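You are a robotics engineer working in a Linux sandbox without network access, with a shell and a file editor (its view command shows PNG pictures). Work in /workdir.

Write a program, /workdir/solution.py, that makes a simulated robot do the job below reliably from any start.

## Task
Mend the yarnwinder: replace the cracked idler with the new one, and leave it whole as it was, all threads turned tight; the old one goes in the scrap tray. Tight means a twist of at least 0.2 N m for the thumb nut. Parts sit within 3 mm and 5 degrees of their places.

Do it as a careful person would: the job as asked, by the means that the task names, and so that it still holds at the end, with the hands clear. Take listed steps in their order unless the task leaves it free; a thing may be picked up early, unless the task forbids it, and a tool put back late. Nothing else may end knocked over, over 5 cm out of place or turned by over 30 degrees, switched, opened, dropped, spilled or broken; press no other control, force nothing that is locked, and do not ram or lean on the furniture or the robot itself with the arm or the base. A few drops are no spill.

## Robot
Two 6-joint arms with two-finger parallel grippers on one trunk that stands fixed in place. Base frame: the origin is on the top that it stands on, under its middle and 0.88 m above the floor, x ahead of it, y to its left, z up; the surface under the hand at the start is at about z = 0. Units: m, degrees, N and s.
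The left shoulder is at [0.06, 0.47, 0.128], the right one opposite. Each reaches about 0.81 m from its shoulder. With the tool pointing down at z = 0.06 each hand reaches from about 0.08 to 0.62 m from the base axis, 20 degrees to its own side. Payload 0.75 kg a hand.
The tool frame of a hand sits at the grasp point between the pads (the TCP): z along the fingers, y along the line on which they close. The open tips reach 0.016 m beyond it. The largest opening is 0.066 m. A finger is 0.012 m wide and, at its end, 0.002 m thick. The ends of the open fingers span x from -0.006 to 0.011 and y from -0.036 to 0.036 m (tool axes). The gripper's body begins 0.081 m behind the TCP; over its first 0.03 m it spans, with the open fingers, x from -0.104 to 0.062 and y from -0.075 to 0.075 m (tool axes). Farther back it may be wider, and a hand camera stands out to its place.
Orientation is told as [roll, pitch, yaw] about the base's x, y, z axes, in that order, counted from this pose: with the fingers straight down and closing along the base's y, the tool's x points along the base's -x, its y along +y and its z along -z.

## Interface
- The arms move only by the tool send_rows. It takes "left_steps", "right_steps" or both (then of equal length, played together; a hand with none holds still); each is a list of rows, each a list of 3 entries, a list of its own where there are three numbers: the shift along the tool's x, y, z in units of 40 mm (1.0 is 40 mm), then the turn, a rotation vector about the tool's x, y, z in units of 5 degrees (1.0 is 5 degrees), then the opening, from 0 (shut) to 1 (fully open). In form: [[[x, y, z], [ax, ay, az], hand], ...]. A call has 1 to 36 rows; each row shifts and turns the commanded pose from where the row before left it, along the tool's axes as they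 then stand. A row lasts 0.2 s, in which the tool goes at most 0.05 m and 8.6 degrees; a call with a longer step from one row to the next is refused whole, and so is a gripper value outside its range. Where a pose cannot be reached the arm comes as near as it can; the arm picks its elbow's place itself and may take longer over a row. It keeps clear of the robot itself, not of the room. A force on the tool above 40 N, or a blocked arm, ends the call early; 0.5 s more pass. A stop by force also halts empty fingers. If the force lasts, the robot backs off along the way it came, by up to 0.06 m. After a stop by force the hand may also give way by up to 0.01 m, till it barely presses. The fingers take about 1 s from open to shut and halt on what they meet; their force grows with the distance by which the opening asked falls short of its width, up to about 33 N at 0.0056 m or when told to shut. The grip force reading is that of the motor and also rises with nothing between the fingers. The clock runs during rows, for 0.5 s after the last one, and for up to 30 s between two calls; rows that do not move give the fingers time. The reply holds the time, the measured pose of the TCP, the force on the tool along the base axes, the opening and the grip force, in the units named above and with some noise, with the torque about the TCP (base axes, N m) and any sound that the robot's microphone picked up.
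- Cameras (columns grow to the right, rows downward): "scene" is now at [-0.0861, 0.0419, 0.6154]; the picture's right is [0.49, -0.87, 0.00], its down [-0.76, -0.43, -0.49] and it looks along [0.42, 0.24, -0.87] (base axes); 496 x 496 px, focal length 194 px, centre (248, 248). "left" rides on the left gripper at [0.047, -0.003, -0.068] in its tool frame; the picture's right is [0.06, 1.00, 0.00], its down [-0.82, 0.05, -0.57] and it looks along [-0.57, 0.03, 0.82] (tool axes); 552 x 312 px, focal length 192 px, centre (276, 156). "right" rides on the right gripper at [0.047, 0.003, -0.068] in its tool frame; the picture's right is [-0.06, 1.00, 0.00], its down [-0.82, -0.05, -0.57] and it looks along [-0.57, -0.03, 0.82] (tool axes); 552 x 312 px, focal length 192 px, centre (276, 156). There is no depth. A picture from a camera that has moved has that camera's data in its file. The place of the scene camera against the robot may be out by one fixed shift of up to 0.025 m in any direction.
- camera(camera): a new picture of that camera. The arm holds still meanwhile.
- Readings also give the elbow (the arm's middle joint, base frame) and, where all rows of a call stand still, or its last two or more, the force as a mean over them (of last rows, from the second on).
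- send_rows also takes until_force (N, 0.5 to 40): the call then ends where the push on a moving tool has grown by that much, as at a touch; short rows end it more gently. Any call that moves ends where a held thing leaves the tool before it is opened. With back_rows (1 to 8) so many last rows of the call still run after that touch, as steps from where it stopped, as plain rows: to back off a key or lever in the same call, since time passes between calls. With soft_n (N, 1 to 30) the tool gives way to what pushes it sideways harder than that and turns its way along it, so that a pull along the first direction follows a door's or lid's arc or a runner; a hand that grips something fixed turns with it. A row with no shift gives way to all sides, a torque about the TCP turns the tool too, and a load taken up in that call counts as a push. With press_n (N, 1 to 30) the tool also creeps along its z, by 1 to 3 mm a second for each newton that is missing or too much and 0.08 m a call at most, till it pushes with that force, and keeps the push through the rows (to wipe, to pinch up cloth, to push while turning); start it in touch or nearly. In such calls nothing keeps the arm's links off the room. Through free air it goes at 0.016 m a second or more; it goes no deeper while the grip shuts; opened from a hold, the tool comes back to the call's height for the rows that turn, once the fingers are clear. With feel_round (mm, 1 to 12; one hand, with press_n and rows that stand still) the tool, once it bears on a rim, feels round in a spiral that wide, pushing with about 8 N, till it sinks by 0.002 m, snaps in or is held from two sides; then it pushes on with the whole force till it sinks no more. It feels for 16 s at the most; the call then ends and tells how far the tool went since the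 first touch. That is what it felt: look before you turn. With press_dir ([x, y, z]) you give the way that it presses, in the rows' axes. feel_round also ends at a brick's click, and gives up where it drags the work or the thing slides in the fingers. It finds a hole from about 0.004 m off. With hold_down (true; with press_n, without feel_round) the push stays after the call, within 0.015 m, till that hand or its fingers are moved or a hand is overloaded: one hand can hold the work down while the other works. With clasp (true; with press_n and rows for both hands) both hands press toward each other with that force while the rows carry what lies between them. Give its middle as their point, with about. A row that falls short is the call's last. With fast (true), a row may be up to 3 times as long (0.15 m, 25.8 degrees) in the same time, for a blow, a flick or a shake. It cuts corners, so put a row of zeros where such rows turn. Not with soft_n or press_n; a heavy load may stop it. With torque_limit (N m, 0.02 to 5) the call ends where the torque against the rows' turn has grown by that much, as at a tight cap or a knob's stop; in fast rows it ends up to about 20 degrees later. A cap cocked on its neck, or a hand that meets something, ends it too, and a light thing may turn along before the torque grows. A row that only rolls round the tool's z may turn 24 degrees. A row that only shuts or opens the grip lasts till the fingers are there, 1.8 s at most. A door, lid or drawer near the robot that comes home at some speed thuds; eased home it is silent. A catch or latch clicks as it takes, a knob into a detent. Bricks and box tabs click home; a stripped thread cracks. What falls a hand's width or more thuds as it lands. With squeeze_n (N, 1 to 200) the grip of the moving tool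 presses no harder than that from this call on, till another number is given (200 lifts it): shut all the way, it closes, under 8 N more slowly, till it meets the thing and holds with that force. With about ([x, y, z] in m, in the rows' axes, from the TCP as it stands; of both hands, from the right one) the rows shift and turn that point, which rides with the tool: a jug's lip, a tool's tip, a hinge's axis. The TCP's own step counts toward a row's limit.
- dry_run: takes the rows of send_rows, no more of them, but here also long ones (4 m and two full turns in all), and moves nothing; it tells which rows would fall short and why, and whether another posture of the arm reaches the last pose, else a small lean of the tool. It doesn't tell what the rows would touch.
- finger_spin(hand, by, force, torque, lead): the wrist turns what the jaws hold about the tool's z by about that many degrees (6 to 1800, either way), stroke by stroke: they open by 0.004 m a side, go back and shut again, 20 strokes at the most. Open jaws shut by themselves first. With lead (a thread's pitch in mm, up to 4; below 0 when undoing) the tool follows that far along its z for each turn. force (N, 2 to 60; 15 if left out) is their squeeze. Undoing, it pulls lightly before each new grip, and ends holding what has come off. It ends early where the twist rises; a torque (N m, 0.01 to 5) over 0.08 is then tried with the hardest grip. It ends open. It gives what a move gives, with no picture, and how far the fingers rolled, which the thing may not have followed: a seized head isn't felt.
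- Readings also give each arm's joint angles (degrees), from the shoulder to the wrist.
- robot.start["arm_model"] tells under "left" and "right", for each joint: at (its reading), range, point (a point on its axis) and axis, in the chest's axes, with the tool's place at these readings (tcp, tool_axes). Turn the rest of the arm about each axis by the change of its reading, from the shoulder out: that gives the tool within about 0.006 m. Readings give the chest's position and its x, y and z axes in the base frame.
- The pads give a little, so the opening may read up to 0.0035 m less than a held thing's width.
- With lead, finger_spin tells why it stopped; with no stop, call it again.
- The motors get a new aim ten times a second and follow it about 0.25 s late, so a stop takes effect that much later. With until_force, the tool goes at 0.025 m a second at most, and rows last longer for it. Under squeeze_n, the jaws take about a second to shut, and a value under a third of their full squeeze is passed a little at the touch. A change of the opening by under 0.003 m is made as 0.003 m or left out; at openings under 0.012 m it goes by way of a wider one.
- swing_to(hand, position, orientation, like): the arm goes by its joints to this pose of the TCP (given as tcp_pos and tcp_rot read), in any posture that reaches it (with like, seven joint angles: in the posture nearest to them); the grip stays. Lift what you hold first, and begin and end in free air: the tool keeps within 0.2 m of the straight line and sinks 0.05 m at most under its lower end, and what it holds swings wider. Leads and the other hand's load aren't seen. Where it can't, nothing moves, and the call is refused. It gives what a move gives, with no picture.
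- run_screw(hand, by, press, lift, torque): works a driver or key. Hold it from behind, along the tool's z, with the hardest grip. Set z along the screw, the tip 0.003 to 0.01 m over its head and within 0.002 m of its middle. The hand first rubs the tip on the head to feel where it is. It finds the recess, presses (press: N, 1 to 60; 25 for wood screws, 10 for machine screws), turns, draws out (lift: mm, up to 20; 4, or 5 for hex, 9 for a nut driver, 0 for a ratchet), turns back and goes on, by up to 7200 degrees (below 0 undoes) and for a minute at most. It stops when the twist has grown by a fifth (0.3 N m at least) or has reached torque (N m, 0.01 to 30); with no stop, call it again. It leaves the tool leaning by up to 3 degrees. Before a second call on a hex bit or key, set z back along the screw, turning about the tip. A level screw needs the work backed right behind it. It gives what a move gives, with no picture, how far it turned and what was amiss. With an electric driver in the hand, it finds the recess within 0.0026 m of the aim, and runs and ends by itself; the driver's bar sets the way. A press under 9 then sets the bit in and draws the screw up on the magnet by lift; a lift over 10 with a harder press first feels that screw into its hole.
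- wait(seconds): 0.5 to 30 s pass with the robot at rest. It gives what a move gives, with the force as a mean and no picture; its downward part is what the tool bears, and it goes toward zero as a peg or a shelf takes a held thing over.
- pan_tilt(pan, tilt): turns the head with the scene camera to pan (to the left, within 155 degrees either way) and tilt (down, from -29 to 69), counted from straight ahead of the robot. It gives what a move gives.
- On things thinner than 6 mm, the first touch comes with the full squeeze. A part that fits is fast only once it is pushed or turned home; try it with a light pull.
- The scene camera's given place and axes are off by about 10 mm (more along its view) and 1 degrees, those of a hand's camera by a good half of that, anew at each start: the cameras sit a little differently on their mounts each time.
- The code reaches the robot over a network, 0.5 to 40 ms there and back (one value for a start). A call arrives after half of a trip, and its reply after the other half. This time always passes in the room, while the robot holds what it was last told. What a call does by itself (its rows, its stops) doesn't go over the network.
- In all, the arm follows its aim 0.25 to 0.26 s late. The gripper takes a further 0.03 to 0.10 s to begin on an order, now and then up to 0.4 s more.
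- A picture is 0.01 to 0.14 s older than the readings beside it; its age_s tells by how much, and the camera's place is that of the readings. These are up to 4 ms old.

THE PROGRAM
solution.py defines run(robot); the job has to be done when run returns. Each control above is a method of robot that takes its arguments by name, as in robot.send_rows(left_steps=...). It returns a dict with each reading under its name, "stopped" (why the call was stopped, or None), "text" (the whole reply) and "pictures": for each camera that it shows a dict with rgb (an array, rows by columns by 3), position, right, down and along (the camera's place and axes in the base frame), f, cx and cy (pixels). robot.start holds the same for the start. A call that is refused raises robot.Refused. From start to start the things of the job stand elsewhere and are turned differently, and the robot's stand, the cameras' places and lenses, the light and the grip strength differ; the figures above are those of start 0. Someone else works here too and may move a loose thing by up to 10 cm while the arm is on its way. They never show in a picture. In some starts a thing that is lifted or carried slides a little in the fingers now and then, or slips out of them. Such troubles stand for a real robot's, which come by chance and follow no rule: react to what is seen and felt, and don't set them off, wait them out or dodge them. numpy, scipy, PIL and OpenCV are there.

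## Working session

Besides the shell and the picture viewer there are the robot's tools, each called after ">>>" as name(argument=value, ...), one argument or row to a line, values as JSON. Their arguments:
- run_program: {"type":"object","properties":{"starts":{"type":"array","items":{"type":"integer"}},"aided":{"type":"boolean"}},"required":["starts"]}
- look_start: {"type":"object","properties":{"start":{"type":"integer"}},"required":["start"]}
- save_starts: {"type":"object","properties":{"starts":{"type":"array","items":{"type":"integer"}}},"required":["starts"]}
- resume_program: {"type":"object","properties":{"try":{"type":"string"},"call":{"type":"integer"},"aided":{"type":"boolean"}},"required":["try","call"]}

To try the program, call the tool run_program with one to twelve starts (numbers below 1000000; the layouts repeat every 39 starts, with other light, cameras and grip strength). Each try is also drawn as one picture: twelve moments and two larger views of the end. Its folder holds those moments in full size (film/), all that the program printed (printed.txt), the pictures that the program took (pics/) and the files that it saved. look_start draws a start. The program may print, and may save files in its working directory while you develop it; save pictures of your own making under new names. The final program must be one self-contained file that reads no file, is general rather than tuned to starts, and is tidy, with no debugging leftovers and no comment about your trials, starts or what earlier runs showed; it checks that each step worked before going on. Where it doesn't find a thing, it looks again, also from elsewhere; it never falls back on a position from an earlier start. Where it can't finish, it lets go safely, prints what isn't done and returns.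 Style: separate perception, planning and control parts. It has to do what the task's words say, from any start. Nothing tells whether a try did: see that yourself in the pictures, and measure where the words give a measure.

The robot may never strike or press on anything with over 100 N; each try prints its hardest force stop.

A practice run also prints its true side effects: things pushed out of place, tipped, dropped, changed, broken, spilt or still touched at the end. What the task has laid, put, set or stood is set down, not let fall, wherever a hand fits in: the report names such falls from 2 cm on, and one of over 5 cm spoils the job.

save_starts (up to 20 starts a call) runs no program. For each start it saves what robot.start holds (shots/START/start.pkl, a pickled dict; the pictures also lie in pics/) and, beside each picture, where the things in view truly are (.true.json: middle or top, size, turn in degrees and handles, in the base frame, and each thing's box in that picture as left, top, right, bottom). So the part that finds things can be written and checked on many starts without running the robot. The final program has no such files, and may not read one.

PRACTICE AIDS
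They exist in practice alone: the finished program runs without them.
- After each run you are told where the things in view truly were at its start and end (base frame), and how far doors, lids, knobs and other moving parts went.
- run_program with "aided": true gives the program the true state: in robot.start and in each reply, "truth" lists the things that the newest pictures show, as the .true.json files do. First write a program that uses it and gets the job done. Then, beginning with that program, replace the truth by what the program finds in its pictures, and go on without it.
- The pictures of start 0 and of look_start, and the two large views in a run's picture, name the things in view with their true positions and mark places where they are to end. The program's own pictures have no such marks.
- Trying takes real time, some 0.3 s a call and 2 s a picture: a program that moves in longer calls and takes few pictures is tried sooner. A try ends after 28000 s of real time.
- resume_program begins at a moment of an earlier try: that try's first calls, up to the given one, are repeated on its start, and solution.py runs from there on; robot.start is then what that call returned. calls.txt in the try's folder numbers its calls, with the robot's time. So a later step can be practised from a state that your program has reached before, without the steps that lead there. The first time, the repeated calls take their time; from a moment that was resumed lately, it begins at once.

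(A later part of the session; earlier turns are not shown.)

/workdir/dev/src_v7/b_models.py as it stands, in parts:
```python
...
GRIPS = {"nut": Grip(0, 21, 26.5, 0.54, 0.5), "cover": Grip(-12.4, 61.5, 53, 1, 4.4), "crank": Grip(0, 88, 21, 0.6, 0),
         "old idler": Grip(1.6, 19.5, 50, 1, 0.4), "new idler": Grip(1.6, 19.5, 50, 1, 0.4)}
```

```bash
cd /workdir && cat src/f_planner.py src/g_arm.py
```

```text
# ======================================================================================================
# Planning
# ======================================================================================================

def gripper_boxes(width):
    """Corners of boxes round the gripper, in the frame of the place under its TCP."""
    half = width / 2
    boxes = [((-20, 20), (-75, 75), 75), ((-65, -30), (-25, 25), 62), ((0, 60), (-40, 40), 95),
             ((60, 104), (-40, 40), 95)]
    for side in (-1, 1):
        boxes += [(xs, (side * half, side * (half + thick)), z)
                  for xs, thick, z in (((-10, 10), 9, -17), ((-16, 21), 21, 0), ((-28, 27), 28, 28))]
    return [np.array(list(itertools.product(xs, ys, [z]))) for xs, ys, z in boxes]


def grown(heights, cells):
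    """A height map with all things on it wider by so many cells, or narrower below 0."""
    disc = cv2.getStructuringElement(cv2.MORPH_ELLIPSE, (2 * abs(cells) + 1,) * 2)
    return cv2.dilate(heights, disc) if cells > 0 else cv2.erode(heights, disc)


class Planner:
    """Chooses places and ways for the hand. A stand is a row of x, y and yaw."""

    TURN_LIMIT = 125        # of the hand against the arm
    HEADROOM, LEAN = 14, 22
    ARM, HAND = 588, 200    # from shoulder to wrist at most, and from wrist to TCP
    WRIST = 72              # its height over the shoulder with the TCP at z = 0

    def __init__(self, world, table):
        self.world, self.table, self.shoulder = world, table, world.chain.points[0, :2]
        self.knocks = []        # tool poses at which the arm was stopped

    def bearing(self, xy):
        off = np.asarray(xy) - self.shoulder
        return np.degrees(np.arctan2(off[..., 1], off[..., 0]))

    def turn(self, place):
        return wrapped(yaw_of(place) - self.bearing(place[:2, 3]))

    def span(self, z):
        """How far from the shoulder the hand gets, pointing down at this height."""
        return np.sqrt(self.ARM ** 2 - (z + self.WRIST) ** 2)

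    def ceiling(self, xy):
        """How high the hand gets over these points."""
        return np.sqrt(np.maximum(self.ARM ** 2 - ((xy - self.shoulder) ** 2).sum(-1), 0)) - self.WRIST

    def underside(self, width, lean):
        world, solids = self.world, gripper_boxes(width)
        for thing in world.parts(world.held):
            solids += [carried(FINGERS_DOWN @ thing.seen_from(world.hand), solid.corners) for solid in thing.solids]
        image = plan_view([carried(leant(lean), corners) for corners in solids], np.array([-150, -150]), (61, 61), -1)
        rows, columns = np.nonzero(np.isfinite(image))
        return np.c_[Table.STEP * columns - 150, Table.STEP * rows - 150, image[rows, columns]]

    def floors(self, stands, width, lean, margins, without=None):
        """For each margin and stand, the TCP's height at which the hand or its load would come that near a thing."""
        heights, points = self.table.image(self.world, without), self.underside(width, lean)
        spots = (stands[:, :1] + 1j * stands[:, 1:2]
                 + np.exp(1j * np.radians(stands[:, 2:])) * (points[:, 0] + 1j * points[:, 1]))
        cells = ((np.stack([spots.real, spots.imag], -1) - Table.ORIGIN) / Table.STEP).round().astype(int)
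        columns, rows = np.moveaxis(np.clip(cells, 0, Table.SIZE - 1), -1, 0)
        return np.array([(grown(heights, margin // Table.STEP)[rows, columns] - points[:, 2]).max(1)
                         for margin in margins])

    def room(self, stands, z, without=None, width=FULL_OPENING, lean=0):
        """How far, from -10 to 40 mm, the open hand and its load keep from other things with the TCP at this height."""
        z = max(z, -self.underside(width, lean)[:, 2].min())
        return 5 * (self.floors(stands, width, lean, range(-10, 36, 5), without) <= z + 4).sum(0) - 10

    def route(self, goal):
        """Tool poses that lead to the goal in three legs: up, across and down. A load is kept as low as is safe."""
        start = self.world.hand.pose
        ends = np.array([[*tool[:3, 3], self.turn(place_under(tool))] for tool in (start, goal)])
        if np.linalg.norm(ends[1, :2] - ends[0, :2]) < 8 and abs(ends[1, 3] - ends[0, 3]) < 5:
            return [line_between(start, goal, 12)]
        count = int(max(np.linalg.norm(ends[1, :2] - ends[0, :2]) / 15, abs(ends[1, 3] - ends[0, 3]) / 4)) + 2
        x, y, z, turn = np.linspace(*ends, count).T
        stands = np.c_[x, y, turn + self.bearing(np.c_[x, y])]
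        floors = np.maximum(*[self.floors(stands, self.world.width, lean_of(tool), [15])[0]
                              for tool in (start, goal)]) + self.HEADROOM
        z = np.maximum(floors, z.min() if self.world.held else max(z.max(), floors.max()))
        z = np.minimum(np.maximum.accumulate(z), np.maximum.accumulate(z[::-1])[::-1])
        z = np.minimum(z, np.maximum(floors, self.ceiling(np.c_[x, y])))
        leans = np.linspace(lean_of(start), lean_of(goal), count)
        way = [above(flat(x, y, 0, yaw), height, lean=lean) for (x, y, yaw), height, lean in zip(stands, z, leans)]
        across = [pose for here, there in zip(way, way[1:]) for pose in line_between(here, there, 22)]
        up, down = line_between(start, way[0], 12), line_between(way[-1], goal, 12)
        legs = [up, across] if len(up) > 1 else [up + across]
        return legs + [down] if len(down) > 1 else legs[:-1] + [legs[-1] + down]

    def stands_at(self, centres):
        """Stands over the centres, with the hand turned every way that the arm allows."""
        turns = np.arange(-105, 106, 15)
        return np.c_[np.repeat(centres, len(turns), 0), (self.bearing(centres)[:, None] + turns).ravel()]

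    def swing_needed(self, stands):
        now = self.turn(place_under(self.world.hand.pose))
        return np.abs(wrapped(stands[:, 2] - self.bearing(stands[:, :2])) - now)

    def knocks_at(self, stand, lean):
        """How often the hand has met something when it stood about so."""
        tool = above(flat(stand[0], stand[1], 0, stand[2]), 0, lean=lean)
        return sum(np.linalg.norm((knock - tool)[:2, 3]) < 30 and np.linalg.norm(step_between(knock, tool)[3:]) < 0.35
                   for knock in self.knocks)

    def approach(self, thing):
        """The yaw and lean at which the hand best comes down on a round thing, and the room that it has there.

        Both fingers should be at one height. The hand leans only where it finds no room upright. Near the
        pedestal it has to stay in line with the arm, and nearer still to lean away as well. Far off it has
        to lean toward the shoulder.
        """
        stands, options = self.stands_at(thing.pose[None, :2, 3]), []
        distance = np.linalg.norm(stands[0, :2] - self.shoulder)
        slant = np.abs([flat(yaw=yaw)[:3, 1] @ thing.pose[:3, 2] for yaw in stands[:, 2]])
        turns = np.abs(wrapped(stands[:, 2] - self.bearing(stands[:, :2])))
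        for lean in (self.LEAN,) if distance < 160 else (0, self.LEAN, -self.LEAN):
            room = self.room(stands, thing.pose[2, 3] + thing.grip.z, thing, thing.grip.opening * FULL_OPENING, lean)
            outward = lean * np.cos(np.radians(turns))
            cramp = np.maximum(np.minimum(150 + turns, 198) - outward - distance, 0)
            stretch = np.maximum(distance + self.HAND * np.radians(outward) - self.span(120), 0)
            knocks = np.array([self.knocks_at(stand, lean) for stand in stands])
            merit = room + 40 * (room > 0) - 42 * (lean != 0) - 60 * (slant + knocks) - 4 * (cramp + stretch)
            options += zip(merit - self.swing_needed(stands) / 20, stands[:, 2], itertools.repeat(lean), room)
        return max(options)[1:]

    def free_spot(self):
        """A place on the bare table for the held thing, handy to the winder but clear of its tall parts.

        The new idler is also kept away from the tray, where the works are to stand.
        """
        world, centres = self.world, grid(np.arange(100, 421, 15), np.arange(-100, 451, 15))
        x, y, _ = carried(inverse(world.base.pose), np.c_[centres, np.zeros(len(centres))]).T
        reach = np.linalg.norm(centres - self.shoulder, axis=1)
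        fit = (np.hypot(np.maximum(np.abs(x) - 120, 0), y) > 115) & (reach > 200) & (reach < 520)
        stands = self.stands_at(centres[fit & (np.linalg.norm(centres, axis=1) > 160)])
        room = np.minimum(self.room(stands, 0), self.room(stands, 0, lean=lean_of(inverse(world.held.local))))
        if room.max() < 15:
            raise Failed("there is no free spot on the table")
        way = np.linalg.norm(stands[:, :2] - world.hand.pose[:2, 3], axis=1)
        near_tray = np.maximum(200 - np.linalg.norm(stands[:, :2] - world.tray.pose[:2, 3], axis=1), 0)
        knocks = sum(np.linalg.norm(stands[:, :2] - knock[:2, 3], axis=1) < 40 for knock in self.knocks)
        cost = way / 15 + self.swing_needed(stands) / 20 + (world.held is world.new) * near_tray / 3 + 30 * knocks
        x, y, yaw = stands[np.argmax(np.where(room < 15, -np.inf, room - cost))]
        return flat(x, y, 0, yaw)

    def leeway(self, stance):
        """The room that the upright hand has round the new idler while the works stand so on the tray."""
        world = self.world
        with world.supposing(world.cover, world.tray, stance):
            _, lean, room = self.approach(world.new)
        return 0 if lean else room

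    def stance(self):
        """How the works can stand on the tray, in its frame: one shaft in a corner, both wheels on the rim."""
        world = self.world
        grasp = above(flat(), world.cover.grip.z, world.cover.grip.x)

        def merit(option):
            tool = world.tray.pose @ option @ grasp
            with world.supposing(world.cover, world.hand, inverse(grasp)):
                room = self.room(np.array([[*tool[:2, 3], yaw_of(place_under(tool))]]), tool[2, 3], world.tray)[0]
            turn = self.turn(world.tray.pose @ option)
            swing = abs(turn) + abs(turn - self.turn(world.base.pose))
            crank_droops = abs(carried(option, (DRIVE_X, 0, 0))[0]) > 50
            return (2 * min(room, 20) + 25 * (room > 0) + 1.5 * np.clip(self.leeway(option), 0, 20)
                    - swing / 20 - 5 * crank_droops)

        options = [flat(yaw=half) @ flat(36 * end, 23.5 * end * side, -1.5, 20.5 * side) @ flat(-shaft)
                   for half in (0, 180) for side in (-1, 1) for end, shaft in ((-1, DRIVE_X), (1, SPINDLE_X))]
        options = [option for option in options if abs(self.turn(world.tray.pose @ option)) < self.TURN_LIMIT]
        return max(options, key=merit)

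    def view(self, tool):
        """The tool pose moved clear of all things, within reach, and aside where the held works would hide the view."""
        sides = [tool @ flat(y=side * self.world.laden * (40 + tool[2, 3] / 2)) for side in (-1, 1)]
        tool = min(sides, key=lambda pose: np.linalg.norm((pose - self.world.hand.pose)[:2, 3])
                   + 5 * max(np.linalg.norm(pose[:2, 3] - self.shoulder), 500))
        stand = np.array([[*tool[:2, 3], yaw_of(place_under(tool))]])
        z = max(tool[2, 3], self.floors(stand, self.world.width, lean_of(tool), [15])[0, 0] + self.HEADROOM)
        off = tool[:2, 3] - self.shoulder
        return frame(tool[:3, :3], (*(self.shoulder + off * min(1, self.span(z) / np.linalg.norm(off))), z))

    def lookouts(self, thing):
        """High tool poses from which to seek a thing: first round where it was, then over the rest of the table."""
        x, y = np.clip(thing.pose[:2, 3], (150, -20), (360, 400))
        centres = [(x, y, 0), (x, y, 70), (x, y, -70), (200, 120, -30), (250, 330, 0), (250, 330, -80)]
        return [above(flat(x, y, 0, self.bearing((x, y)) + turn), 240, -50) for x, y, turn in centres]


# ======================================================================================================
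# Control: the arm
# ======================================================================================================

def pose_read(reply, side):
    rot = Rotation.from_euler("xyz", reply[side + "_tcp_rot"], degrees=True).as_matrix()
    return frame(rot, 1000 * np.array(reply[side + "_tcp_pos"])) @ FINGERS_DOWN


def camera_pose(shot):
    rot = Rotation.from_matrix(np.transpose([shot["right"], shot["down"], shot["along"]])).as_matrix()
    return frame(rot, 1000 * np.array(shot["position"]))


class Arm:
    """The left arm. Its soft joints trail their aim, by friction either way, by the load and by a learnt droop."""

    FRICTION = np.radians([0.13, 0.95, 0.55, 0.12, 0.25, 0.1])
    STIFFNESS = 137e3       # N mm / rad

    def __init__(self, robot, world):
        self.robot, self.world, self.chain = robot, world, world.chain
        self.droop, self.opening, self.load = np.zeros(6), 1.0, 0.0
        self.read(robot.start)
        self.aim = self.chain.pose(self.joints)

    @property
    def pose(self):
        return self.world.hand.pose

    @property
    def lag(self):
        return self.chain.solve(self.aim, self.joints) - self.joints

    @property
    def bereft(self):
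        return self.world.held is not None and self.width < self.world.held.grip.width - 10

    def read(self, reply):
        self.joints = self.chain.solve(pose_read(reply, "left"), np.radians(reply["left_joint angles"])[Chain.JOINTS])
        self.width, self.twist = 1000 * reply["left_width"], reply["left_torque"][2]
        self.support = reply["left_ft_force"][2]
        self.world.arm_moved(self.joints, self.width)
        self.stopped = reply["stopped"]
        trouble = self.stopped or "out of reach" in reply["text"] and "a pose was out of reach"
        if trouble:
            self.aim = self.chain.pose(self.joints + (0 if self.stopped else self.give(self.joints)))
        if self.bereft:
            raise Upset(f"the {self.world.held.name} slipped out of the fingers")
        if trouble:
            raise Upset("the arm was stopped: " + trouble)

    def joints_for(self, goal, near):
        return self.chain.solve(goal, near + self.world.joint_error) - self.world.joint_error

    def give(self, joints):
        """How far the joints rest from their aim, friction aside."""
        tool, twists = self.chain.forward(joints)
        return self.droop + self.load / self.STIFFNESS * twists.T @ (0, 0, 1, tool[1, 3], -tool[0, 3], 0)

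    def send(self, aims, openings=None):
        """Plays commanded poses, one a row."""
        rows = list(zip(aims, openings or [self.opening] * len(aims)))
        for first in range(0, len(rows), 36):
            steps = []
            for aim, self.opening in rows[first:first + 36]:
                step, self.aim = step_between(self.aim, aim), aim
                steps.append([(step[:3] / 40).tolist(), (np.degrees(step[3:]) / 5).tolist(), float(self.opening)])
            self.read(self.robot.send_rows(left_steps=steps))

    def swing(self, goal):
        joints = self.joints_for(goal, self.joints)
        self.aim = self.chain.pose(joints + self.give(joints))
        self.read(self.robot.swing_to(
            hand="left", position=(self.aim[:3, 3] / 1000).tolist(), like=np.insert(np.degrees(joints), 2, 0).tolist(),
            orientation=Rotation.from_matrix((self.aim @ FINGERS_DOWN)[:3, :3]).as_euler("xyz", degrees=True).tolist()))

    def follow(self, poses, free=True):
        """Leads the tool through the poses, aiming each joint past its place by its friction."""
        joints, sense, run, aims = self.joints, np.zeros(6), np.zeros(6), []
        for pose in poses:
            change = self.joints_for(pose, joints) - joints
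            turning = np.where(np.abs(change) > np.radians(0.05) / len(poses), np.sign(change), sense)
            joints, sense, run = joints + change, turning, np.where(turning == sense, run, 0) + np.abs(change)
            aim = self.chain.pose(joints + self.give(joints) + sense * self.FRICTION)
            aims += line_between(aims[-1] if aims else self.aim, aim, 45, 8)
        self.send(aims)
        if free:
            surplus = self.lag - self.give(self.joints) - sense * self.FRICTION
            self.droop += (run > np.radians(0.25)) * np.clip(surplus, -0.008, 0.008) * (0.1, 0.4, 0.3, 0.1, 0.1, 0.1)

    def move(self, goal, pace=15, free=True):
        self.follow(line_between(self.pose, goal, pace), free)

    def miss(self, goal):
        return step_between(goal, self.pose)

    def settle(self, goal, within=0.7):
        for _ in range(5):
            miss = self.miss(goal)
            if np.linalg.norm(miss[:2]) < within and abs(miss[2]) < 1.5 and np.abs(miss[3:]).max() < np.radians(0.6):
                break
            self.move(goal)

    def relax(self):
        """Takes back the push on whatever the tool touches."""
        self.send(line_between(self.aim, self.chain.pose(self.joints + self.give(self.joints)), 45, 8))

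    def grip(self, opening):
        self.send([self.aim] * 4, [opening] * 4)

    def ease_open(self, opening):
        """Lets go step by step, so that a squeezed thing does not spring away."""
        first = (self.width - 2.5) / FULL_OPENING
        steps = np.linspace(first, opening, max(int((opening - first) / 0.05), 1), endpoint=False)
        openings = [*np.repeat(steps[:4], 4), *[opening] * 4]
        self.send([self.aim] * len(openings), openings)

    def roll(self, centre, angles, openings=None):
        """Turns the wrist alone, to each of the angles from the aim centre; positive is clockwise from above."""
        self.send([centre @ flat(yaw=angle) for angle in angles], openings)
```

```bash
cd /workdir && cp solution.py dev/solution_v8.py && sed -i 's/"old idler": Grip(1.6, 19.5, 50, 1, 0.4)/"old idler": Grip(3.0, 19.5, 50, 1, 0.4)/' src/b_models.py && cat src/*.py > solution.py && diff dev/solution_v8.py solution.py; awk 'length>120' solution.py | wc -l; python3 -m pyflakes solution.py 2>&1 | head; time OMP_NUM_THREADS=1 timeout 500 python3 t7.py 111 | tail -15; cp solution.py dev/solution_v9.py
```

```text
322c322
<          "old idler": Grip(1.6, 19.5, 50, 1, 0.4), "new idler": Grip(1.6, 19.5, 50, 1, 0.4)}
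---
>          "old idler": Grip(3.0, 19.5, 50, 1, 0.4), "new idler": Grip(1.6, 19.5, 50, 1, 0.4)}
0
python3.13: No module named pyflakes
[473] The nut is tight at a reading of 0.48 N m.
[502] The yarnwinder is mended.
111 nut:base55 cover:base0 old idler:tray4 new idler:base27 tight 0.36 crank 0.0 504 82 74
real	1m17.026s
user	1m16.096s
sys	0m0.755s
```

>>> run_program(
  starts=[536,537,538,539,540,541,542,543,544,545,546,547],
)

```text
start 536: the program ran to its end; ended at 830 s after 503 calls; force stops 0; side effects: none; picture: runs/058_start536/film.png
truly, at the start (base frame, m): yarnwinder base middle [0.291, 0.044, 0.059], turned -87.0 degrees; new idler middle [0.211, 0.262, 0.008], turned -64.0 degrees; wheel cover middle [0.29, 0.06, 0.051], turned -87.0 degrees; thumb nut middle [0.29, 0.055, 0.062], turned -87.0 degrees; winder crank middle [0.286, 0.133, 0.087], turned -87.0 degrees; winding cone middle [0.293, 0.008, 0.099], turned -87.0 degrees; scrap tray top [0.337, 0.271, 0.004], turned -82.0 degrees; bag sealer plug middle [0.393, -0.62, 0.085], turned -90.0 degrees; kitchen scale middle [0.3, -0.42, 0.009], turned -90.0 degrees; kitchen scale tare button middle [0.214, -0.475, 0.019], slid to -0.0 (shut 0.0, open 0.002); scrap tray middle [0.337, 0.271, 0.014], turned -82.0 degrees; stapler arm middle [0.25, 0.449, 0.041], turned to -0.0 degrees (shut 0.0, open 9.0); stapler middle [0.25, 0.45, 0.016], turned -90.0 degrees; yarnwinder leaflet middle [0.53, 0.095, 0.133], turned -90.0 degrees; paste pot middle [0.51, 0.35, 0.015], turned -90.0 degrees; weaving frame base middle [0.544, -0.501, 0.053], turned -91.0 degrees
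truly, at the end (base frame, m): yarnwinder base middle [0.29, 0.045, 0.059], turned -87.0 degrees; wheel cover middle [0.289, 0.061, 0.05], turned -87.0 degrees; thumb nut middle [0.29, 0.055, 0.062], turned 89.0 degrees; winder crank middle [0.286, 0.134, 0.087], turned -88.0 degrees; winding cone middle [0.293, 0.008, 0.099], turned -86.0 degrees; cracked idler middle [0.337, 0.272, 0.012], turned 9.0 degrees; scrap tray top [0.339, 0.27, 0.004], turned -82.0 degrees; scrap tray middle [0.339, 0.27, 0.014], turned -82.0 degrees; yarnwinder leaflet middle [0.53, 0.095, 0.133], turned -90.0 degrees; bag sealer plug middle [0.393, -0.62, 0.085], turned -90.0 degrees; kitchen scale middle [0.3, -0.42, 0.009], turned -90.0 degrees; kitchen scale tare button middle [0.214, -0.475, 0.019], slid to -0.0 (shut 0.0, open 0.002); stapler arm middle [0.25, 0.449, 0.041], turned to -0.0 degrees (shut 0.0, open 9.0); stapler middle [0.25, 0.45, 0.016], turned -90.0 degrees; paste pot middle [0.51, 0.35, 0.015], turned -90.0 degrees; weaving frame base middle [0.544, -0.501, 0.053], turned -91.0 degrees
truly, parts that move: kitchen scale tare button slides from 0 (shut) to 2 (open) mm: -0 at the start, -0 to -0 on the way, -0 at the end; stapler arm turns from 0 (shut) to 9 (open) degrees: -0 at the start, -0 to -0 on the way, -0 at the end
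The nut is tight at a reading of 0.52 N m.
The yarnwinder is mended.

start 537: the program ran to its end; ended at 873 s after 517 calls; force stops 0; side effects: none; picture: runs/058_start537/film.png
truly, at the start (base frame, m): yarnwinder base middle [0.158, 0.056, 0.059], turned -88.0 degrees; new idler middle [0.263, 0.33, 0.008], turned -85.0 degrees; wheel cover middle [0.158, 0.071, 0.051], turned -88.0 degrees; thumb nut middle [0.158, 0.066, 0.062], turned -88.0 degrees; winder crank middle [0.155, 0.144, 0.087], turned -88.0 degrees; winding cone middle [0.16, 0.019, 0.099], turned -88.0 degrees; scrap tray top [0.354, 0.313, 0.004], turned 88.0 degrees; scrap tray middle [0.354, 0.313, 0.014], turned 88.0 degrees; bag sealer plug middle [0.393, -0.57, 0.085], turned -90.0 degrees; stapler arm middle [0.25, 0.499, 0.041], turned to -0.0 degrees (shut 0.0, open 9.0); stapler middle [0.25, 0.5, 0.016], turned -90.0 degrees; paste pot middle [0.51, 0.4, 0.015], turned -90.0 degrees; kitchen scale middle [0.3, -0.37, 0.009], turned -90.0 degrees; yarnwinder leaflet middle [0.53, 0.145, 0.133], turned -90.0 degrees; mount board card middle [0.45, 0.52, 0.002], turned -90.0 degrees; bag sealer cord middle [0.256, -0.704, 0.007]
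truly, at the end (base frame, m): yarnwinder base middle [0.158, 0.055, 0.059], turned -88.0 degrees; wheel cover middle [0.158, 0.072, 0.05], turned -87.0 degrees; thumb nut middle [0.158, 0.066, 0.062], turned 138.0 degrees; winder crank middle [0.155, 0.145, 0.087], turned -88.0 degrees; winding cone middle [0.16, 0.019, 0.099], turned -87.0 degrees; bag sealer plug middle [0.393, -0.57, 0.085], turned -90.0 degrees; kitchen scale middle [0.3, -0.37, 0.009], turned -90.0 degrees; stapler arm middle [0.25, 0.499, 0.041], turned to -0.0 degrees (shut 0.0, open 9.0); stapler middle [0.25, 0.5, 0.016], turned -90.0 degrees; carded fat quarter middle [0.25, -0.14, 0.008], turned 0.0 degrees; yarnwinder leaflet middle [0.53, 0.145, 0.133], turned -90.0 degrees; bag sealer cord middle [0.256, -0.704, 0.007]; weaving frame base middle [0.557, -0.418, 0.053], turned -93.0 degrees
truly, parts that move: stapler arm turns from 0 (shut) to 9 (open) degrees: -0 at the start, -0 to -0 on the way, -0 at the end
The nut is tight at a reading of 0.47 N m.
The yarnwinder is mended.

start 538: the program ran to its end; ended at 860 s after 478 calls; force stops 0; side effects: none; picture: runs/058_start538/film.png
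truly, at the start (base frame, m): yarnwinder base middle [0.182, 0.103, 0.059], turned -47.0 degrees; new idler middle [0.26, 0.282, 0.008], turned -124.0 degrees; wheel cover middle [0.171, 0.115, 0.051], turned -47.0 degrees; thumb nut middle [0.174, 0.111, 0.062], turned -47.0 degrees; winder crank middle [0.121, 0.168, 0.087], turned -47.0 degrees; winding cone middle [0.206, 0.077, 0.099], turned -47.0 degrees; scrap tray top [0.359, 0.303, 0.004], turned -99.0 degrees; bag sealer plug middle [0.393, -0.57, 0.085], turned -90.0 degrees; stapler arm middle [0.25, 0.499, 0.041], turned to -0.0 degrees (shut 0.0, open 9.0); kitchen scale tare button middle [0.214, -0.425, 0.019], slid to -0.0 (shut 0.0, open 0.002); kitchen scale middle [0.3, -0.37, 0.009], turned -90.0 degrees; stapler middle [0.25, 0.5, 0.016], turned -90.0 degrees; mount board card middle [0.45, 0.52, 0.002], turned -90.0 degrees; scrap tray middle [0.359, 0.303, 0.014], turned -99.0 degrees; paste pot middle [0.51, 0.4, 0.015], turned -90.0 degrees; bag sealer cord middle [0.256, -0.704, 0.007]
truly, at the end (base frame, m): yarnwinder base middle [0.181, 0.106, 0.059], turned -48.0 degrees; wheel cover middle [0.17, 0.117, 0.05], turned -48.0 degrees; thumb nut middle [0.174, 0.114, 0.062], turned -157.0 degrees; winder crank middle [0.122, 0.171, 0.087], turned -47.0 degrees; winding cone middle [0.205, 0.079, 0.099], turned -48.0 degrees; cracked idler middle [0.363, 0.3, 0.012], turned 22.0 degrees; scrap tray top [0.361, 0.302, 0.004], turned -99.0 degrees; bag sealer plug middle [0.393, -0.57, 0.085], turned -90.0 degrees; kitchen scale tare button middle [0.214, -0.425, 0.019], slid to -0.0 (shut 0.0, open 0.002); kitchen scale middle [0.3, -0.37, 0.009], turned -90.0 degrees; scrap tray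 middle [0.361, 0.302, 0.014], turned -99.0 degrees; stapler arm middle [0.25, 0.499, 0.041], turned to -0.0 degrees (shut 0.0, open 9.0); stapler middle [0.25, 0.5, 0.016], turned -90.0 degrees; bag sealer cord middle [0.256, -0.704, 0.007]; weaving frame base middle [0.548, -0.455, 0.053], turned -85.0 degrees; carded fat quarter middle [0.25, -0.14, 0.008], turned 0.0 degrees
truly, parts that move: stapler arm turns from 0 (shut) to 9 (open) degrees: -0 at the start, -0 to -0 on the way, -0 at the end; kitchen scale tare button slides from 0 (shut) to 2 (open) mm: -0 at the start, -0 to -0 on the way, -0 at the end
The nut is tight at a reading of 0.45 N m.
The yarnwinder is mended.

start 539: the program ran to its end; ended at 855 s after 513 calls; force stops 0; side effects: none; picture: runs/058_start539/film.png
truly, at the start (base frame, m): yarnwinder base middle [0.29, 0.114, 0.059], turned -55.0 degrees; drive wheel middle [0.253, 0.167, 0.043], turned -55.0 degrees; new idler middle [0.212, 0.336, 0.008], turned -90.0 degrees; wheel cover middle [0.281, 0.127, 0.051], turned -55.0 degrees; thumb nut middle [0.285, 0.122, 0.062], turned -55.0 degrees; winder crank middle [0.24, 0.186, 0.087], turned -55.0 degrees; winding cone middle [0.311, 0.084, 0.099], turned -55.0 degrees; cracked idler middle [0.285, 0.122, 0.035], turned -55.0 degrees; scrap tray top [0.355, 0.315, 0.004], turned -111.0 degrees; bag sealer plug middle [0.393, -0.52, 0.085], turned -90.0 degrees; scrap tray middle [0.355, 0.315, 0.014], turned -111.0 degrees; kitchen scale middle [0.3, -0.32, 0.009], turned -90.0 degrees; yarnwinder leaflet middle [0.53, 0.195, 0.133], turned -90.0 degrees; stapler arm middle [0.25, 0.549, 0.041], turned to -0.0 degrees (shut 0.0, open 9.0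); bag sealer cord middle [0.256, -0.654, 0.007]; stapler middle [0.25, 0.55, 0.016], turned -90.0 degrees
truly, at the end (base frame, m): yarnwinder base middle [0.29, 0.114, 0.059], turned -55.0 degrees; wheel cover middle [0.281, 0.127, 0.05], turned -55.0 degrees; thumb nut middle [0.284, 0.122, 0.062], turned -144.0 degrees; winder crank middle [0.239, 0.187, 0.087], turned -54.0 degrees; winding cone middle [0.311, 0.084, 0.099], turned -56.0 degrees; cracked idler middle [0.355, 0.315, 0.012], turned -36.0 degrees; scrap tray top [0.357, 0.314, 0.004], turned -111.0 degrees; bag sealer plug middle [0.393, -0.52, 0.085], turned -90.0 degrees; scrap tray middle [0.357, 0.314, 0.014], turned -111.0 degrees; yarnwinder leaflet middle [0.53, 0.195, 0.133], turned -90.0 degrees; kitchen scale middle [0.3, -0.32, 0.009], turned -90.0 degrees; carded fat quarter middle [0.25, -0.09, 0.008], turned 0.0 degrees; bag sealer cord middle [0.256, -0.654, 0.007]; stapler arm middle [0.25, 0.549, 0.041], turned to -0.0 degrees (shut 0.0, open 9.0); stapler middle [0.25, 0.55, 0.016], turned -90.0 degrees; rolled tape measure middle [0.39, -0.1, 0.009], turned 90.0 degrees
truly, parts that move: stapler arm turns from 0 (shut) to 9 (open) degrees: -0 at the start, -0 to -0 on the way, -0 at the end; bag sealer arm turns from 20 (shut) to 0 (open) degrees: 20 at the start, 20 to 20 on the way, 20 at the end; kitchen scale tare button slides from 0 (shut) to 2 (open) mm: -0 at the start, -0 to -0 on the way, -0 at the end
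The nut is tight at a reading of 0.56 N m.
The yarnwinder is mended.

start 540: the program ran to its end; ended at 887 s after 517 calls; force stops 0; side effects: none; picture: runs/058_start540/film.png
truly, at the start (base frame, m): yarnwinder base middle [0.227, 0.139, 0.059], turned -111.0 degrees; new idler middle [0.152, 0.367, 0.008], turned -80.0 degrees; wheel cover middle [0.233, 0.154, 0.051], turned -111.0 degrees; thumb nut middle [0.231, 0.149, 0.062], turned -111.0 degrees; winder crank middle [0.259, 0.222, 0.087], turned -111.0 degrees; winding cone middle [0.214, 0.105, 0.099], turned -111.0 degrees; scrap tray top [0.304, 0.362, 0.004], turned -175.0 degrees; bag sealer plug middle [0.343, -0.52, 0.085], turned -90.0 degrees; paste pot middle [0.46, 0.45, 0.015], turned -90.0 degrees; stapler arm middle [0.2, 0.549, 0.041], turned to -0.0 degrees (shut 0.0, open 9.0); scrap tray middle [0.304, 0.362, 0.014], turned -175.0 degrees; mount board card middle [0.4, 0.57, 0.002], turned -90.0 degrees; kitchen scale tare button middle [0.164, -0.375, 0.019], slid to -0.0 (shut 0.0, open 0.002); kitchen scale middle [0.25, -0.32, 0.009], turned -90.0 degrees; stapler middle [0.2, 0.55, 0.016], turned -90.0 degrees; weaving frame base middle [0.494, -0.385, 0.053], turned -94.0 degrees
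truly, at the end (base frame, m): yarnwinder base middle [0.227, 0.139, 0.059], turned -111.0 degrees; wheel cover middle [0.233, 0.154, 0.05], turned -111.0 degrees; thumb nut middle [0.231, 0.149, 0.062], turned 153.0 degrees; winder crank middle [0.259, 0.221, 0.087], turned -111.0 degrees; winding cone middle [0.214, 0.105, 0.099], turned -114.0 degrees; cracked idler middle [0.307, 0.361, 0.012], turned -70.0 degrees; scrap tray top [0.305, 0.361, 0.004], turned -176.0 degrees; scrap tray middle [0.305, 0.361, 0.014], turned -176.0 degrees; bag sealer plug middle [0.343, -0.52, 0.085], turned -90.0 degrees; yarnwinder leaflet middle [0.485, 0.195, 0.133], turned -91.0 degrees; paste pot middle [0.46, 0.45, 0.015], turned -90.0 degrees; kitchen scale tare button middle [0.164, -0.375, 0.019], slid to -0.0 (shut 0.0, open 0.002); kitchen scale middle [0.25, -0.32, 0.009], turned -90.0 degrees; stapler arm middle [0.2, 0.549, 0.041], turned to -0.0 degrees (shut 0.0, open 9.0); stapler middle [0.2, 0.55, 0.016], turned -90.0 degrees; weaving frame base middle [0.494, -0.385, 0.053], turned -94.0 degrees
truly, parts that move: stapler arm turns from 0 (shut) to 9 (open) degrees: -0 at the start, -0 to -0 on the way, -0 at the end; kitchen scale tare button slides from 0 (shut) to 2 (open) mm: -0 at the start, -0 to -0 on the way, -0 at the end
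The nut is tight at a reading of 0.46 N m.
The yarnwinder is mended.

start 541: the program ran to its end; ended at 896 s after 522 calls; force stops 0; side effects: none; picture: runs/058_start541/film.png
truly, at the start (base frame, m): yarnwinder base middle [0.164, 0.066, 0.059], turned -96.0 degrees; new idler middle [0.225, 0.287, 0.008], turned -107.0 degrees; wheel cover middle [0.166, 0.082, 0.051], turned -96.0 degrees; thumb nut middle [0.166, 0.076, 0.062], turned -96.0 degrees; winder crank middle [0.174, 0.154, 0.087], turned -96.0 degrees; winding cone middle [0.16, 0.03, 0.099], turned -96.0 degrees; scrap tray top [0.342, 0.27, 0.004], turned 146.0 degrees; bag sealer plug middle [0.393, -0.57, 0.085], turned -90.0 degrees; stapler arm middle [0.25, 0.499, 0.041], turned to -0.0 degrees (shut 0.0, open 9.0); paste pot middle [0.51, 0.4, 0.015], turned -90.0 degrees; mount board card middle [0.45, 0.52, 0.002], turned -90.0 degrees; stapler middle [0.25, 0.5, 0.016], turned -90.0 degrees; scrap tray middle [0.342, 0.27, 0.014], turned 146.0 degrees; kitchen scale tare button middle [0.214, -0.425, 0.019], slid to -0.0 (shut 0.0, open 0.002); kitchen scale middle [0.3, -0.37, 0.009], turned -90.0 degrees; pattern weight middle [0.62, 0.47, 0.023], turned 90.0 degrees
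truly, at the end (base frame, m): yarnwinder base middle [0.164, 0.066, 0.059], turned -96.0 degrees; wheel cover middle [0.166, 0.081, 0.05], turned -96.0 degrees; thumb nut middle [0.166, 0.076, 0.062], turned -179.0 degrees; winder crank middle [0.174, 0.153, 0.087], turned -97.0 degrees; winding cone middle [0.161, 0.03, 0.099], turned -97.0 degrees; cracked idler middle [0.343, 0.271, 0.012], turned 26.0 degrees; scrap tray top [0.343, 0.27, 0.004], turned 146.0 degrees; bag sealer plug middle [0.393, -0.57, 0.085], turned -90.0 degrees; scrap tray middle [0.343, 0.27, 0.014], turned 146.0 degrees; kitchen scale tare button middle [0.214, -0.425, 0.019], slid to -0.0 (shut 0.0, open 0.002); kitchen scale middle [0.3, -0.37, 0.009], turned -90.0 degrees; stapler arm middle [0.25, 0.499, 0.041], turned to -0.0 degrees (shut 0.0, open 9.0); yarnwinder leaflet middle [0.53, 0.145, 0.133], turned -90.0 degrees; stapler middle [0.25, 0.5, 0.016], turned -90.0 degrees; carded fat quarter middle [0.25, -0.14, 0.008], turned 0.0 degrees; bag sealer cord middle [0.256, -0.704, 0.007]
truly, parts that move: stapler arm turns from 0 (shut) to 9 (open) degrees: -0 at the start, -0 to -0 on the way, -0 at the end; kitchen scale tare button slides from 0 (shut) to 2 (open) mm: -0 at the start, -0 to -0 on the way, -0 at the end
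The nut is tight at a reading of 0.45 N m.
The yarnwinder is mended.

start 542: the program ran to its end; ended at 833 s after 486 calls; force stops 0; side effects: none; picture: runs/058_start542/film.png
truly, at the start (base frame, m): yarnwinder base middle [0.273, 0.042, 0.059], turned -111.0 degrees; drive wheel middle [0.296, 0.103, 0.043], turned -111.0 degrees; new idler middle [0.219, 0.29, 0.008], turned -117.0 degrees; wheel cover middle [0.278, 0.057, 0.051], turned -111.0 degrees; thumb nut middle [0.276, 0.051, 0.062], turned -111.0 degrees; winder crank middle [0.304, 0.124, 0.087], turned -111.0 degrees; winding cone middle [0.26, 0.008, 0.099], turned -111.0 degrees; cracked idler middle [0.276, 0.051, 0.035], turned -111.0 degrees; scrap tray top [0.365, 0.256, 0.004], turned -80.0 degrees; carded fat quarter middle [0.25, -0.19, 0.008], turned 0.0 degrees; stapler arm middle [0.25, 0.449, 0.041], turned to -0.0 degrees (shut 0.0, open 9.0); scrap tray middle [0.365, 0.256, 0.014], turned -80.0 degrees; rolled tape measure middle [0.39, -0.2, 0.009], turned 90.0 degrees; yarnwinder leaflet middle [0.53, 0.095, 0.133], turned -90.0 degrees; stapler middle [0.25, 0.45, 0.016], turned -90.0 degrees; paste pot middle [0.51, 0.35, 0.015], turned -90.0 degrees
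truly, at the end (base frame, m): yarnwinder base middle [0.272, 0.042, 0.059], turned -111.0 degrees; new idler middle [0.276, 0.052, 0.035], turned -134.0 degrees; wheel cover middle [0.278, 0.057, 0.05], turned -111.0 degrees; thumb nut middle [0.276, 0.052, 0.062], turned 55.0 degrees; winder crank middle [0.304, 0.125, 0.087], turned -111.0 degrees; winding cone middle [0.259, 0.009, 0.099], turned -110.0 degrees; cracked idler middle [0.363, 0.256, 0.012], turned 11.0 degrees; scrap tray top [0.366, 0.255, 0.004], turned -80.0 degrees; scrap tray middle [0.366, 0.255, 0.014], turned -80.0 degrees; yarnwinder leaflet middle [0.53, 0.095, 0.133], turned -90.0 degrees; kitchen scale middle [0.3, -0.42, 0.009], turned -90.0 degrees; bag sealer plug middle [0.393, -0.62, 0.085], turned -90.0 degrees; kitchen scale tare button middle [0.214, -0.475, 0.019], slid to -0.0 (shut 0.0, open 0.002); paste pot middle [0.51, 0.35, 0.015], turned -90.0 degrees; stapler arm middle [0.25, 0.449, 0.041], turned to -0.0 degrees (shut 0.0, open 9.0); stapler middle [0.25, 0.45, 0.016], turned -90.0 degrees
truly, parts that move: stapler arm turns from 0 (shut) to 9 (open) degrees: -0 at the start, -0 to -0 on the way, -0 at the end; kitchen scale tare button slides from 0 (shut) to 2 (open) mm: -0 at the start, -0 to -0 on the way, -0 at the end
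The nut is tight at a reading of 0.54 N m.
The yarnwinder is mended.

start 543: the program ran to its end; ended at 852 s after 527 calls; force stops 0; side effects: none; picture: runs/058_start543/film.png
truly, at the start (base frame, m): yarnwinder base middle [0.219, 0.014, 0.059], turned -45.0 degrees; new idler middle [0.239, 0.221, 0.008], turned -93.0 degrees; wheel cover middle [0.208, 0.026, 0.051], turned -45.0 degrees; thumb nut middle [0.212, 0.022, 0.062], turned -45.0 degrees; winder crank middle [0.157, 0.077, 0.087], turned -45.0 degrees; winding cone middle [0.244, -0.011, 0.099], turned -45.0 degrees; scrap tray top [0.347, 0.232, 0.004], turned 89.0 degrees; scrap tray middle [0.347, 0.232, 0.014], turned 89.0 degrees; carded fat quarter middle [0.25, -0.19, 0.008], turned 0.0 degrees; yarnwinder leaflet middle [0.53, 0.095, 0.133], turned -90.0 degrees; rolled tape measure middle [0.39, -0.2, 0.009], turned 90.0 degrees; stapler arm middle [0.25, 0.449, 0.041], turned to -0.0 degrees (shut 0.0, open 9.0); stapler middle [0.25, 0.45, 0.016], turned -90.0 degrees; paste pot middle [0.51, 0.35, 0.015], turned -90.0 degrees; button blank middle [0.566, -0.153, 0.009], turned 90.0 degrees; button blank middle [0.566, -0.2, 0.009], turned 90.0 degrees
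truly, at the end (base frame, m): yarnwinder base middle [0.218, 0.017, 0.059], turned -46.0 degrees; wheel cover middle [0.207, 0.029, 0.05], turned -46.0 degrees; thumb nut middle [0.211, 0.024, 0.062], turned 117.0 degrees; winder crank middle [0.156, 0.08, 0.087], turned -45.0 degrees; winding cone middle [0.244, -0.01, 0.099], turned -43.0 degrees; cracked idler middle [0.347, 0.231, 0.012], turned -1.0 degrees; scrap tray top [0.348, 0.231, 0.004], turned 89.0 degrees; kitchen scale middle [0.3, -0.42, 0.009], turned -90.0 degrees; bag sealer plug middle [0.393, -0.62, 0.085], turned -90.0 degrees; kitchen scale tare button middle [0.214, -0.475, 0.019], slid to -0.0 (shut 0.0, open 0.002); scrap tray middle [0.348, 0.231, 0.014], turned 89.0 degrees; carded fat quarter middle [0.25, -0.19, 0.008], turned 0.0 degrees; rolled tape measure middle [0.39, -0.2, 0.009], turned 90.0 degrees; weaving frame base middle [0.541, -0.464, 0.053], turned -92.0 degrees; stapler arm middle [0.25, 0.449, 0.041], turned to -0.0 degrees (shut 0.0, open 9.0); yarnwinder leaflet middle [0.53, 0.095, 0.133], turned -90.0 degrees
truly, parts that move: stapler arm turns from 0 (shut) to 9 (open) degrees: -0 at the start, -0 to -0 on the way, -0 at the end; kitchen scale tare button slides from 0 (shut) to 2 (open) mm: -0 at the start, -0 to -0 on the way, -0 at the end
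The nut is tight at a reading of 0.50 N m.
The yarnwinder is mended.

start 544: the program ran to its end; ended at 816 s after 477 calls; force stops 0; side effects: none; picture: runs/058_start544/film.png
truly, at the start (base frame, m): yarnwinder base middle [0.234, 0.113, 0.059], turned -36.0 degrees; new idler middle [0.228, 0.296, 0.008], turned -106.0 degrees; wheel cover middle [0.221, 0.122, 0.051], turned -36.0 degrees; thumb nut middle [0.226, 0.119, 0.062], turned -36.0 degrees; winder crank middle [0.163, 0.165, 0.087], turned -36.0 degrees; winding cone middle [0.263, 0.091, 0.099], turned -36.0 degrees; cracked idler middle [0.226, 0.119, 0.035], turned -36.0 degrees; scrap tray top [0.375, 0.303, 0.004], turned -88.0 degrees; bag sealer plug middle [0.393, -0.57, 0.085], turned -90.0 degrees; stapler arm middle [0.25, 0.499, 0.041], turned to -0.0 degrees (shut 0.0, open 9.0); scrap tray middle [0.375, 0.303, 0.014], turned -88.0 degrees; stapler middle [0.25, 0.5, 0.016], turned -90.0 degrees; kitchen scale tare button middle [0.214, -0.425, 0.019], slid to -0.0 (shut 0.0, open 0.002); kitchen scale middle [0.3, -0.37, 0.009], turned -90.0 degrees; paste pot middle [0.51, 0.4, 0.015], turned -90.0 degrees; mount board card middle [0.45, 0.52, 0.002], turned -90.0 degrees
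truly, at the end (base frame, m): yarnwinder base middle [0.234, 0.113, 0.059], turned -36.0 degrees; wheel cover middle [0.221, 0.123, 0.05], turned -37.0 degrees; thumb nut middle [0.226, 0.119, 0.062], turned 125.0 degrees; winder crank middle [0.163, 0.166, 0.087], turned -38.0 degrees; winding cone middle [0.263, 0.091, 0.099], turned -36.0 degrees; cracked idler middle [0.374, 0.302, 0.012], turned -43.0 degrees; bag sealer plug middle [0.393, -0.57, 0.085], turned -90.0 degrees; kitchen scale tare button middle [0.214, -0.425, 0.019], slid to -0.0 (shut 0.0, open 0.002); kitchen scale middle [0.3, -0.37, 0.009], turned -90.0 degrees; scrap tray middle [0.375, 0.303, 0.014], turned -88.0 degrees; stapler arm middle [0.25, 0.499, 0.041], turned to -0.0 degrees (shut 0.0, open 9.0); stapler middle [0.25, 0.5, 0.016], turned -90.0 degrees; weaving frame base middle [0.538, -0.447, 0.053], turned -89.0 degrees; bag sealer cord middle [0.256, -0.704, 0.007]; carded fat quarter middle [0.25, -0.14, 0.008], turned 0.0 degrees; yarnwinder leaflet middle [0.53, 0.145, 0.133], turned -90.0 degrees
truly, parts that move: stapler arm turns from 0 (shut) to 9 (open) degrees: -0 at the start, -0 to -0 on the way, -0 at the end; kitchen scale tare button slides from 0 (shut) to 2 (open) mm: -0 at the start, -0 to -0 on the way, -0 at the end
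The nut is tight at a reading of 0.45 N m.
The yarnwinder is mended.

start 545: the program ran to its end; ended at 823 s after 480 calls; force stops 0; side effects: none; picture: runs/058_start545/film.png
truly, at the start (base frame, m): yarnwinder base middle [0.295, 0.095, 0.059], turned -121.0 degrees; drive wheel middle [0.329, 0.151, 0.043], turned -121.0 degrees; new idler middle [0.198, 0.301, 0.008], turned -86.0 degrees; wheel cover middle [0.304, 0.109, 0.051], turned -121.0 degrees; thumb nut middle [0.301, 0.104, 0.062], turned -121.0 degrees; winder crank middle [0.341, 0.171, 0.087], turned -121.0 degrees; winding cone middle [0.277, 0.064, 0.099], turned -121.0 degrees; cracked idler middle [0.301, 0.104, 0.035], turned -121.0 degrees; scrap tray top [0.345, 0.307, 0.004], turned -71.0 degrees; bag sealer plug middle [0.393, -0.57, 0.085], turned -90.0 degrees; kitchen scale tare button middle [0.214, -0.425, 0.019], slid to -0.0 (shut 0.0, open 0.002); kitchen scale middle [0.3, -0.37, 0.009], turned -90.0 degrees; scrap tray middle [0.345, 0.307, 0.014], turned -71.0 degrees; stapler arm middle [0.25, 0.499, 0.041], turned to -0.0 degrees (shut 0.0, open 9.0); stapler middle [0.25, 0.5, 0.016], turned -90.0 degrees; bag sealer cord middle [0.256, -0.704, 0.007]
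truly, at the end (base frame, m): yarnwinder base middle [0.295, 0.096, 0.059], turned -121.0 degrees; wheel cover middle [0.303, 0.11, 0.05], turned -121.0 degrees; thumb nut middle [0.3, 0.105, 0.062], turned 123.0 degrees; winder crank middle [0.341, 0.173, 0.087], turned -121.0 degrees; winding cone middle [0.276, 0.065, 0.099], turned -120.0 degrees; cracked idler middle [0.345, 0.306, 0.012], turned 18.0 degrees; scrap tray top [0.346, 0.306, 0.004], turned -71.0 degrees; yarnwinder leaflet middle [0.53, 0.145, 0.133], turned -90.0 degrees; scrap tray middle [0.346, 0.306, 0.014], turned -71.0 degrees; bag sealer plug middle [0.393, -0.57, 0.085], turned -90.0 degrees; kitchen scale tare button middle [0.214, -0.425, 0.019], slid to -0.0 (shut 0.0, open 0.002); paste pot middle [0.51, 0.4, 0.015], turned -90.0 degrees; kitchen scale middle [0.3, -0.37, 0.009], turned -90.0 degrees; stapler arm middle [0.25, 0.499, 0.041], turned to -0.0 degrees (shut 0.0, open 9.0); stapler middle [0.25, 0.5, 0.016], turned -90.0 degrees; bag sealer cord middle [0.256, -0.704, 0.007]
truly, parts that move: kitchen scale tare button slides from 0 (shut) to 2 (open) mm: -0 at the start, -0 to -0 on the way, -0 at the end; stapler arm turns from 0 (shut) to 9 (open) degrees: -0 at the start, -0 to -0 on the way, -0 at the end
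The nut is tight at a reading of 0.53 N m.
The yarnwinder is mended.

start 546: the program ran to its end; ended at 791 s after 451 calls; force stops 0; side effects: none; picture: runs/058_start546/film.png
truly, at the start (base frame, m): yarnwinder base middle [0.306, 0.093, 0.059], turned -69.0 degrees; drive wheel middle [0.282, 0.155, 0.043], turned -69.0 degrees; new idler middle [0.215, 0.28, 0.008], turned -80.0 degrees; wheel cover middle [0.3, 0.108, 0.051], turned -69.0 degrees; thumb nut middle [0.302, 0.103, 0.062], turned -69.0 degrees; winder crank middle [0.274, 0.176, 0.087], turned -69.0 degrees; winding cone middle [0.319, 0.06, 0.099], turned -69.0 degrees; cracked idler middle [0.302, 0.103, 0.035], turned -69.0 degrees; scrap tray top [0.348, 0.327, 0.004], turned -82.0 degrees; scrap tray middle [0.348, 0.327, 0.014], turned -82.0 degrees; bag sealer plug middle [0.393, -0.57, 0.085], turned -90.0 degrees; stapler arm middle [0.25, 0.499, 0.041], turned to -0.0 degrees (shut 0.0, open 9.0); paste pot middle [0.51, 0.4, 0.015], turned -90.0 degrees; yarnwinder leaflet middle [0.53, 0.145, 0.133], turned -90.0 degrees; stapler middle [0.25, 0.5, 0.016], turned -90.0 degrees; kitchen scale tare button middle [0.214, -0.425, 0.019], slid to -0.0 (shut 0.0, open 0.002)
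truly, at the end (base frame, m): yarnwinder base middle [0.306, 0.094, 0.059], turned -69.0 degrees; wheel cover middle [0.3, 0.109, 0.05], turned -69.0 degrees; thumb nut middle [0.302, 0.103, 0.062], turned -147.0 degrees; winder crank middle [0.273, 0.177, 0.087], turned -67.0 degrees; winding cone middle [0.318, 0.06, 0.099], turned -68.0 degrees; cracked idler middle [0.347, 0.327, 0.012], turned 8.0 degrees; scrap tray top [0.347, 0.327, 0.004], turned -82.0 degrees; scrap tray middle [0.347, 0.327, 0.014], turned -82.0 degrees; bag sealer plug middle [0.393, -0.57, 0.085], turned -90.0 degrees; yarnwinder leaflet middle [0.53, 0.145, 0.133], turned -90.0 degrees; kitchen scale tare button middle [0.214, -0.425, 0.019], slid to -0.0 (shut 0.0, open 0.002); kitchen scale middle [0.3, -0.37, 0.009], turned -90.0 degrees; stapler arm middle [0.25, 0.499, 0.041], turned to -0.0 degrees (shut 0.0, open 9.0); stapler middle [0.25, 0.5, 0.016], turned -90.0 degrees; paste pot middle [0.51, 0.4, 0.015], turned -90.0 degrees; bag sealer cord middle [0.256, -0.704, 0.007]
truly, parts that move: stapler arm turns from 0 (shut) to 9 (open) degrees: -0 at the start, -0 to -0 on the way, -0 at the end; kitchen scale tare button slides from 0 (shut) to 2 (open) mm: -0 at the start, -0 to -0 on the way, -0 at the end
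The nut is tight at a reading of 0.50 N m.
The yarnwinder is mended.

start 547: the program ran to its end; ended at 814 s after 490 calls; force stops 0; side effects: none; picture: runs/058_start547/film.png
truly, at the start (base frame, m): yarnwinder base middle [0.254, 0.093, 0.059], turned -83.0 degrees; new idler middle [0.248, 0.335, 0.008], turned -63.0 degrees; wheel cover middle [0.252, 0.109, 0.051], turned -83.0 degrees; thumb nut middle [0.253, 0.104, 0.062], turned -83.0 degrees; winder crank middle [0.243, 0.181, 0.087], turned -83.0 degrees; winding cone middle [0.259, 0.057, 0.099], turned -83.0 degrees; scrap tray top [0.361, 0.297, 0.004], turned -88.0 degrees; scrap tray middle [0.361, 0.297, 0.014], turned -88.0 degrees; bag sealer plug middle [0.393, -0.57, 0.085], turned -90.0 degrees; stapler arm middle [0.25, 0.499, 0.041], turned to -0.0 degrees (shut 0.0, open 9.0); stapler middle [0.25, 0.5, 0.016], turned -90.0 degrees; paste pot middle [0.51, 0.4, 0.015], turned -90.0 degrees; kitchen scale middle [0.3, -0.37, 0.009], turned -90.0 degrees; yarnwinder leaflet middle [0.53, 0.145, 0.133], turned -90.0 degrees; mount board card middle [0.45, 0.52, 0.002], turned -90.0 degrees; bag sealer cord middle [0.256, -0.704, 0.007]
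truly, at the end (base frame, m): yarnwinder base middle [0.255, 0.093, 0.059], turned -83.0 degrees; wheel cover middle [0.253, 0.109, 0.05], turned -82.0 degrees; thumb nut middle [0.254, 0.104, 0.062], turned -149.0 degrees; winder crank middle [0.243, 0.182, 0.087], turned -81.0 degrees; winding cone middle [0.26, 0.057, 0.099], turned -84.0 degrees; cracked idler middle [0.36, 0.297, 0.012], turned 3.0 degrees; scrap tray top [0.362, 0.296, 0.004], turned -88.0 degrees; scrap tray middle [0.362, 0.296, 0.014], turned -88.0 degrees; bag sealer plug middle [0.393, -0.57, 0.085], turned -90.0 degrees; yarnwinder leaflet middle [0.53, 0.145, 0.133], turned -90.0 degrees; kitchen scale middle [0.3, -0.37, 0.009], turned -90.0 degrees; stapler arm middle [0.25, 0.499, 0.041], turned to -0.0 degrees (shut 0.0, open 9.0); stapler middle [0.25, 0.5, 0.016], turned -90.0 degrees; bag sealer cord middle [0.256, -0.704, 0.007]; weaving frame base middle [0.545, -0.441, 0.053], turned -94.0 degrees; carded fat quarter middle [0.25, -0.14, 0.008], turned 0.0 degrees
truly, parts that move: stapler arm turns from 0 (shut) to 9 (open) degrees: -0 at the start, -0 to -0 on the way, -0 at the end; kitchen scale tare button slides from 0 (shut) to 2 (open) mm: -0 at the start, -0 to -0 on the way, -0 at the end
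The nut is tight at a reading of 0.47 N m.
The yarnwinder is mended.
```

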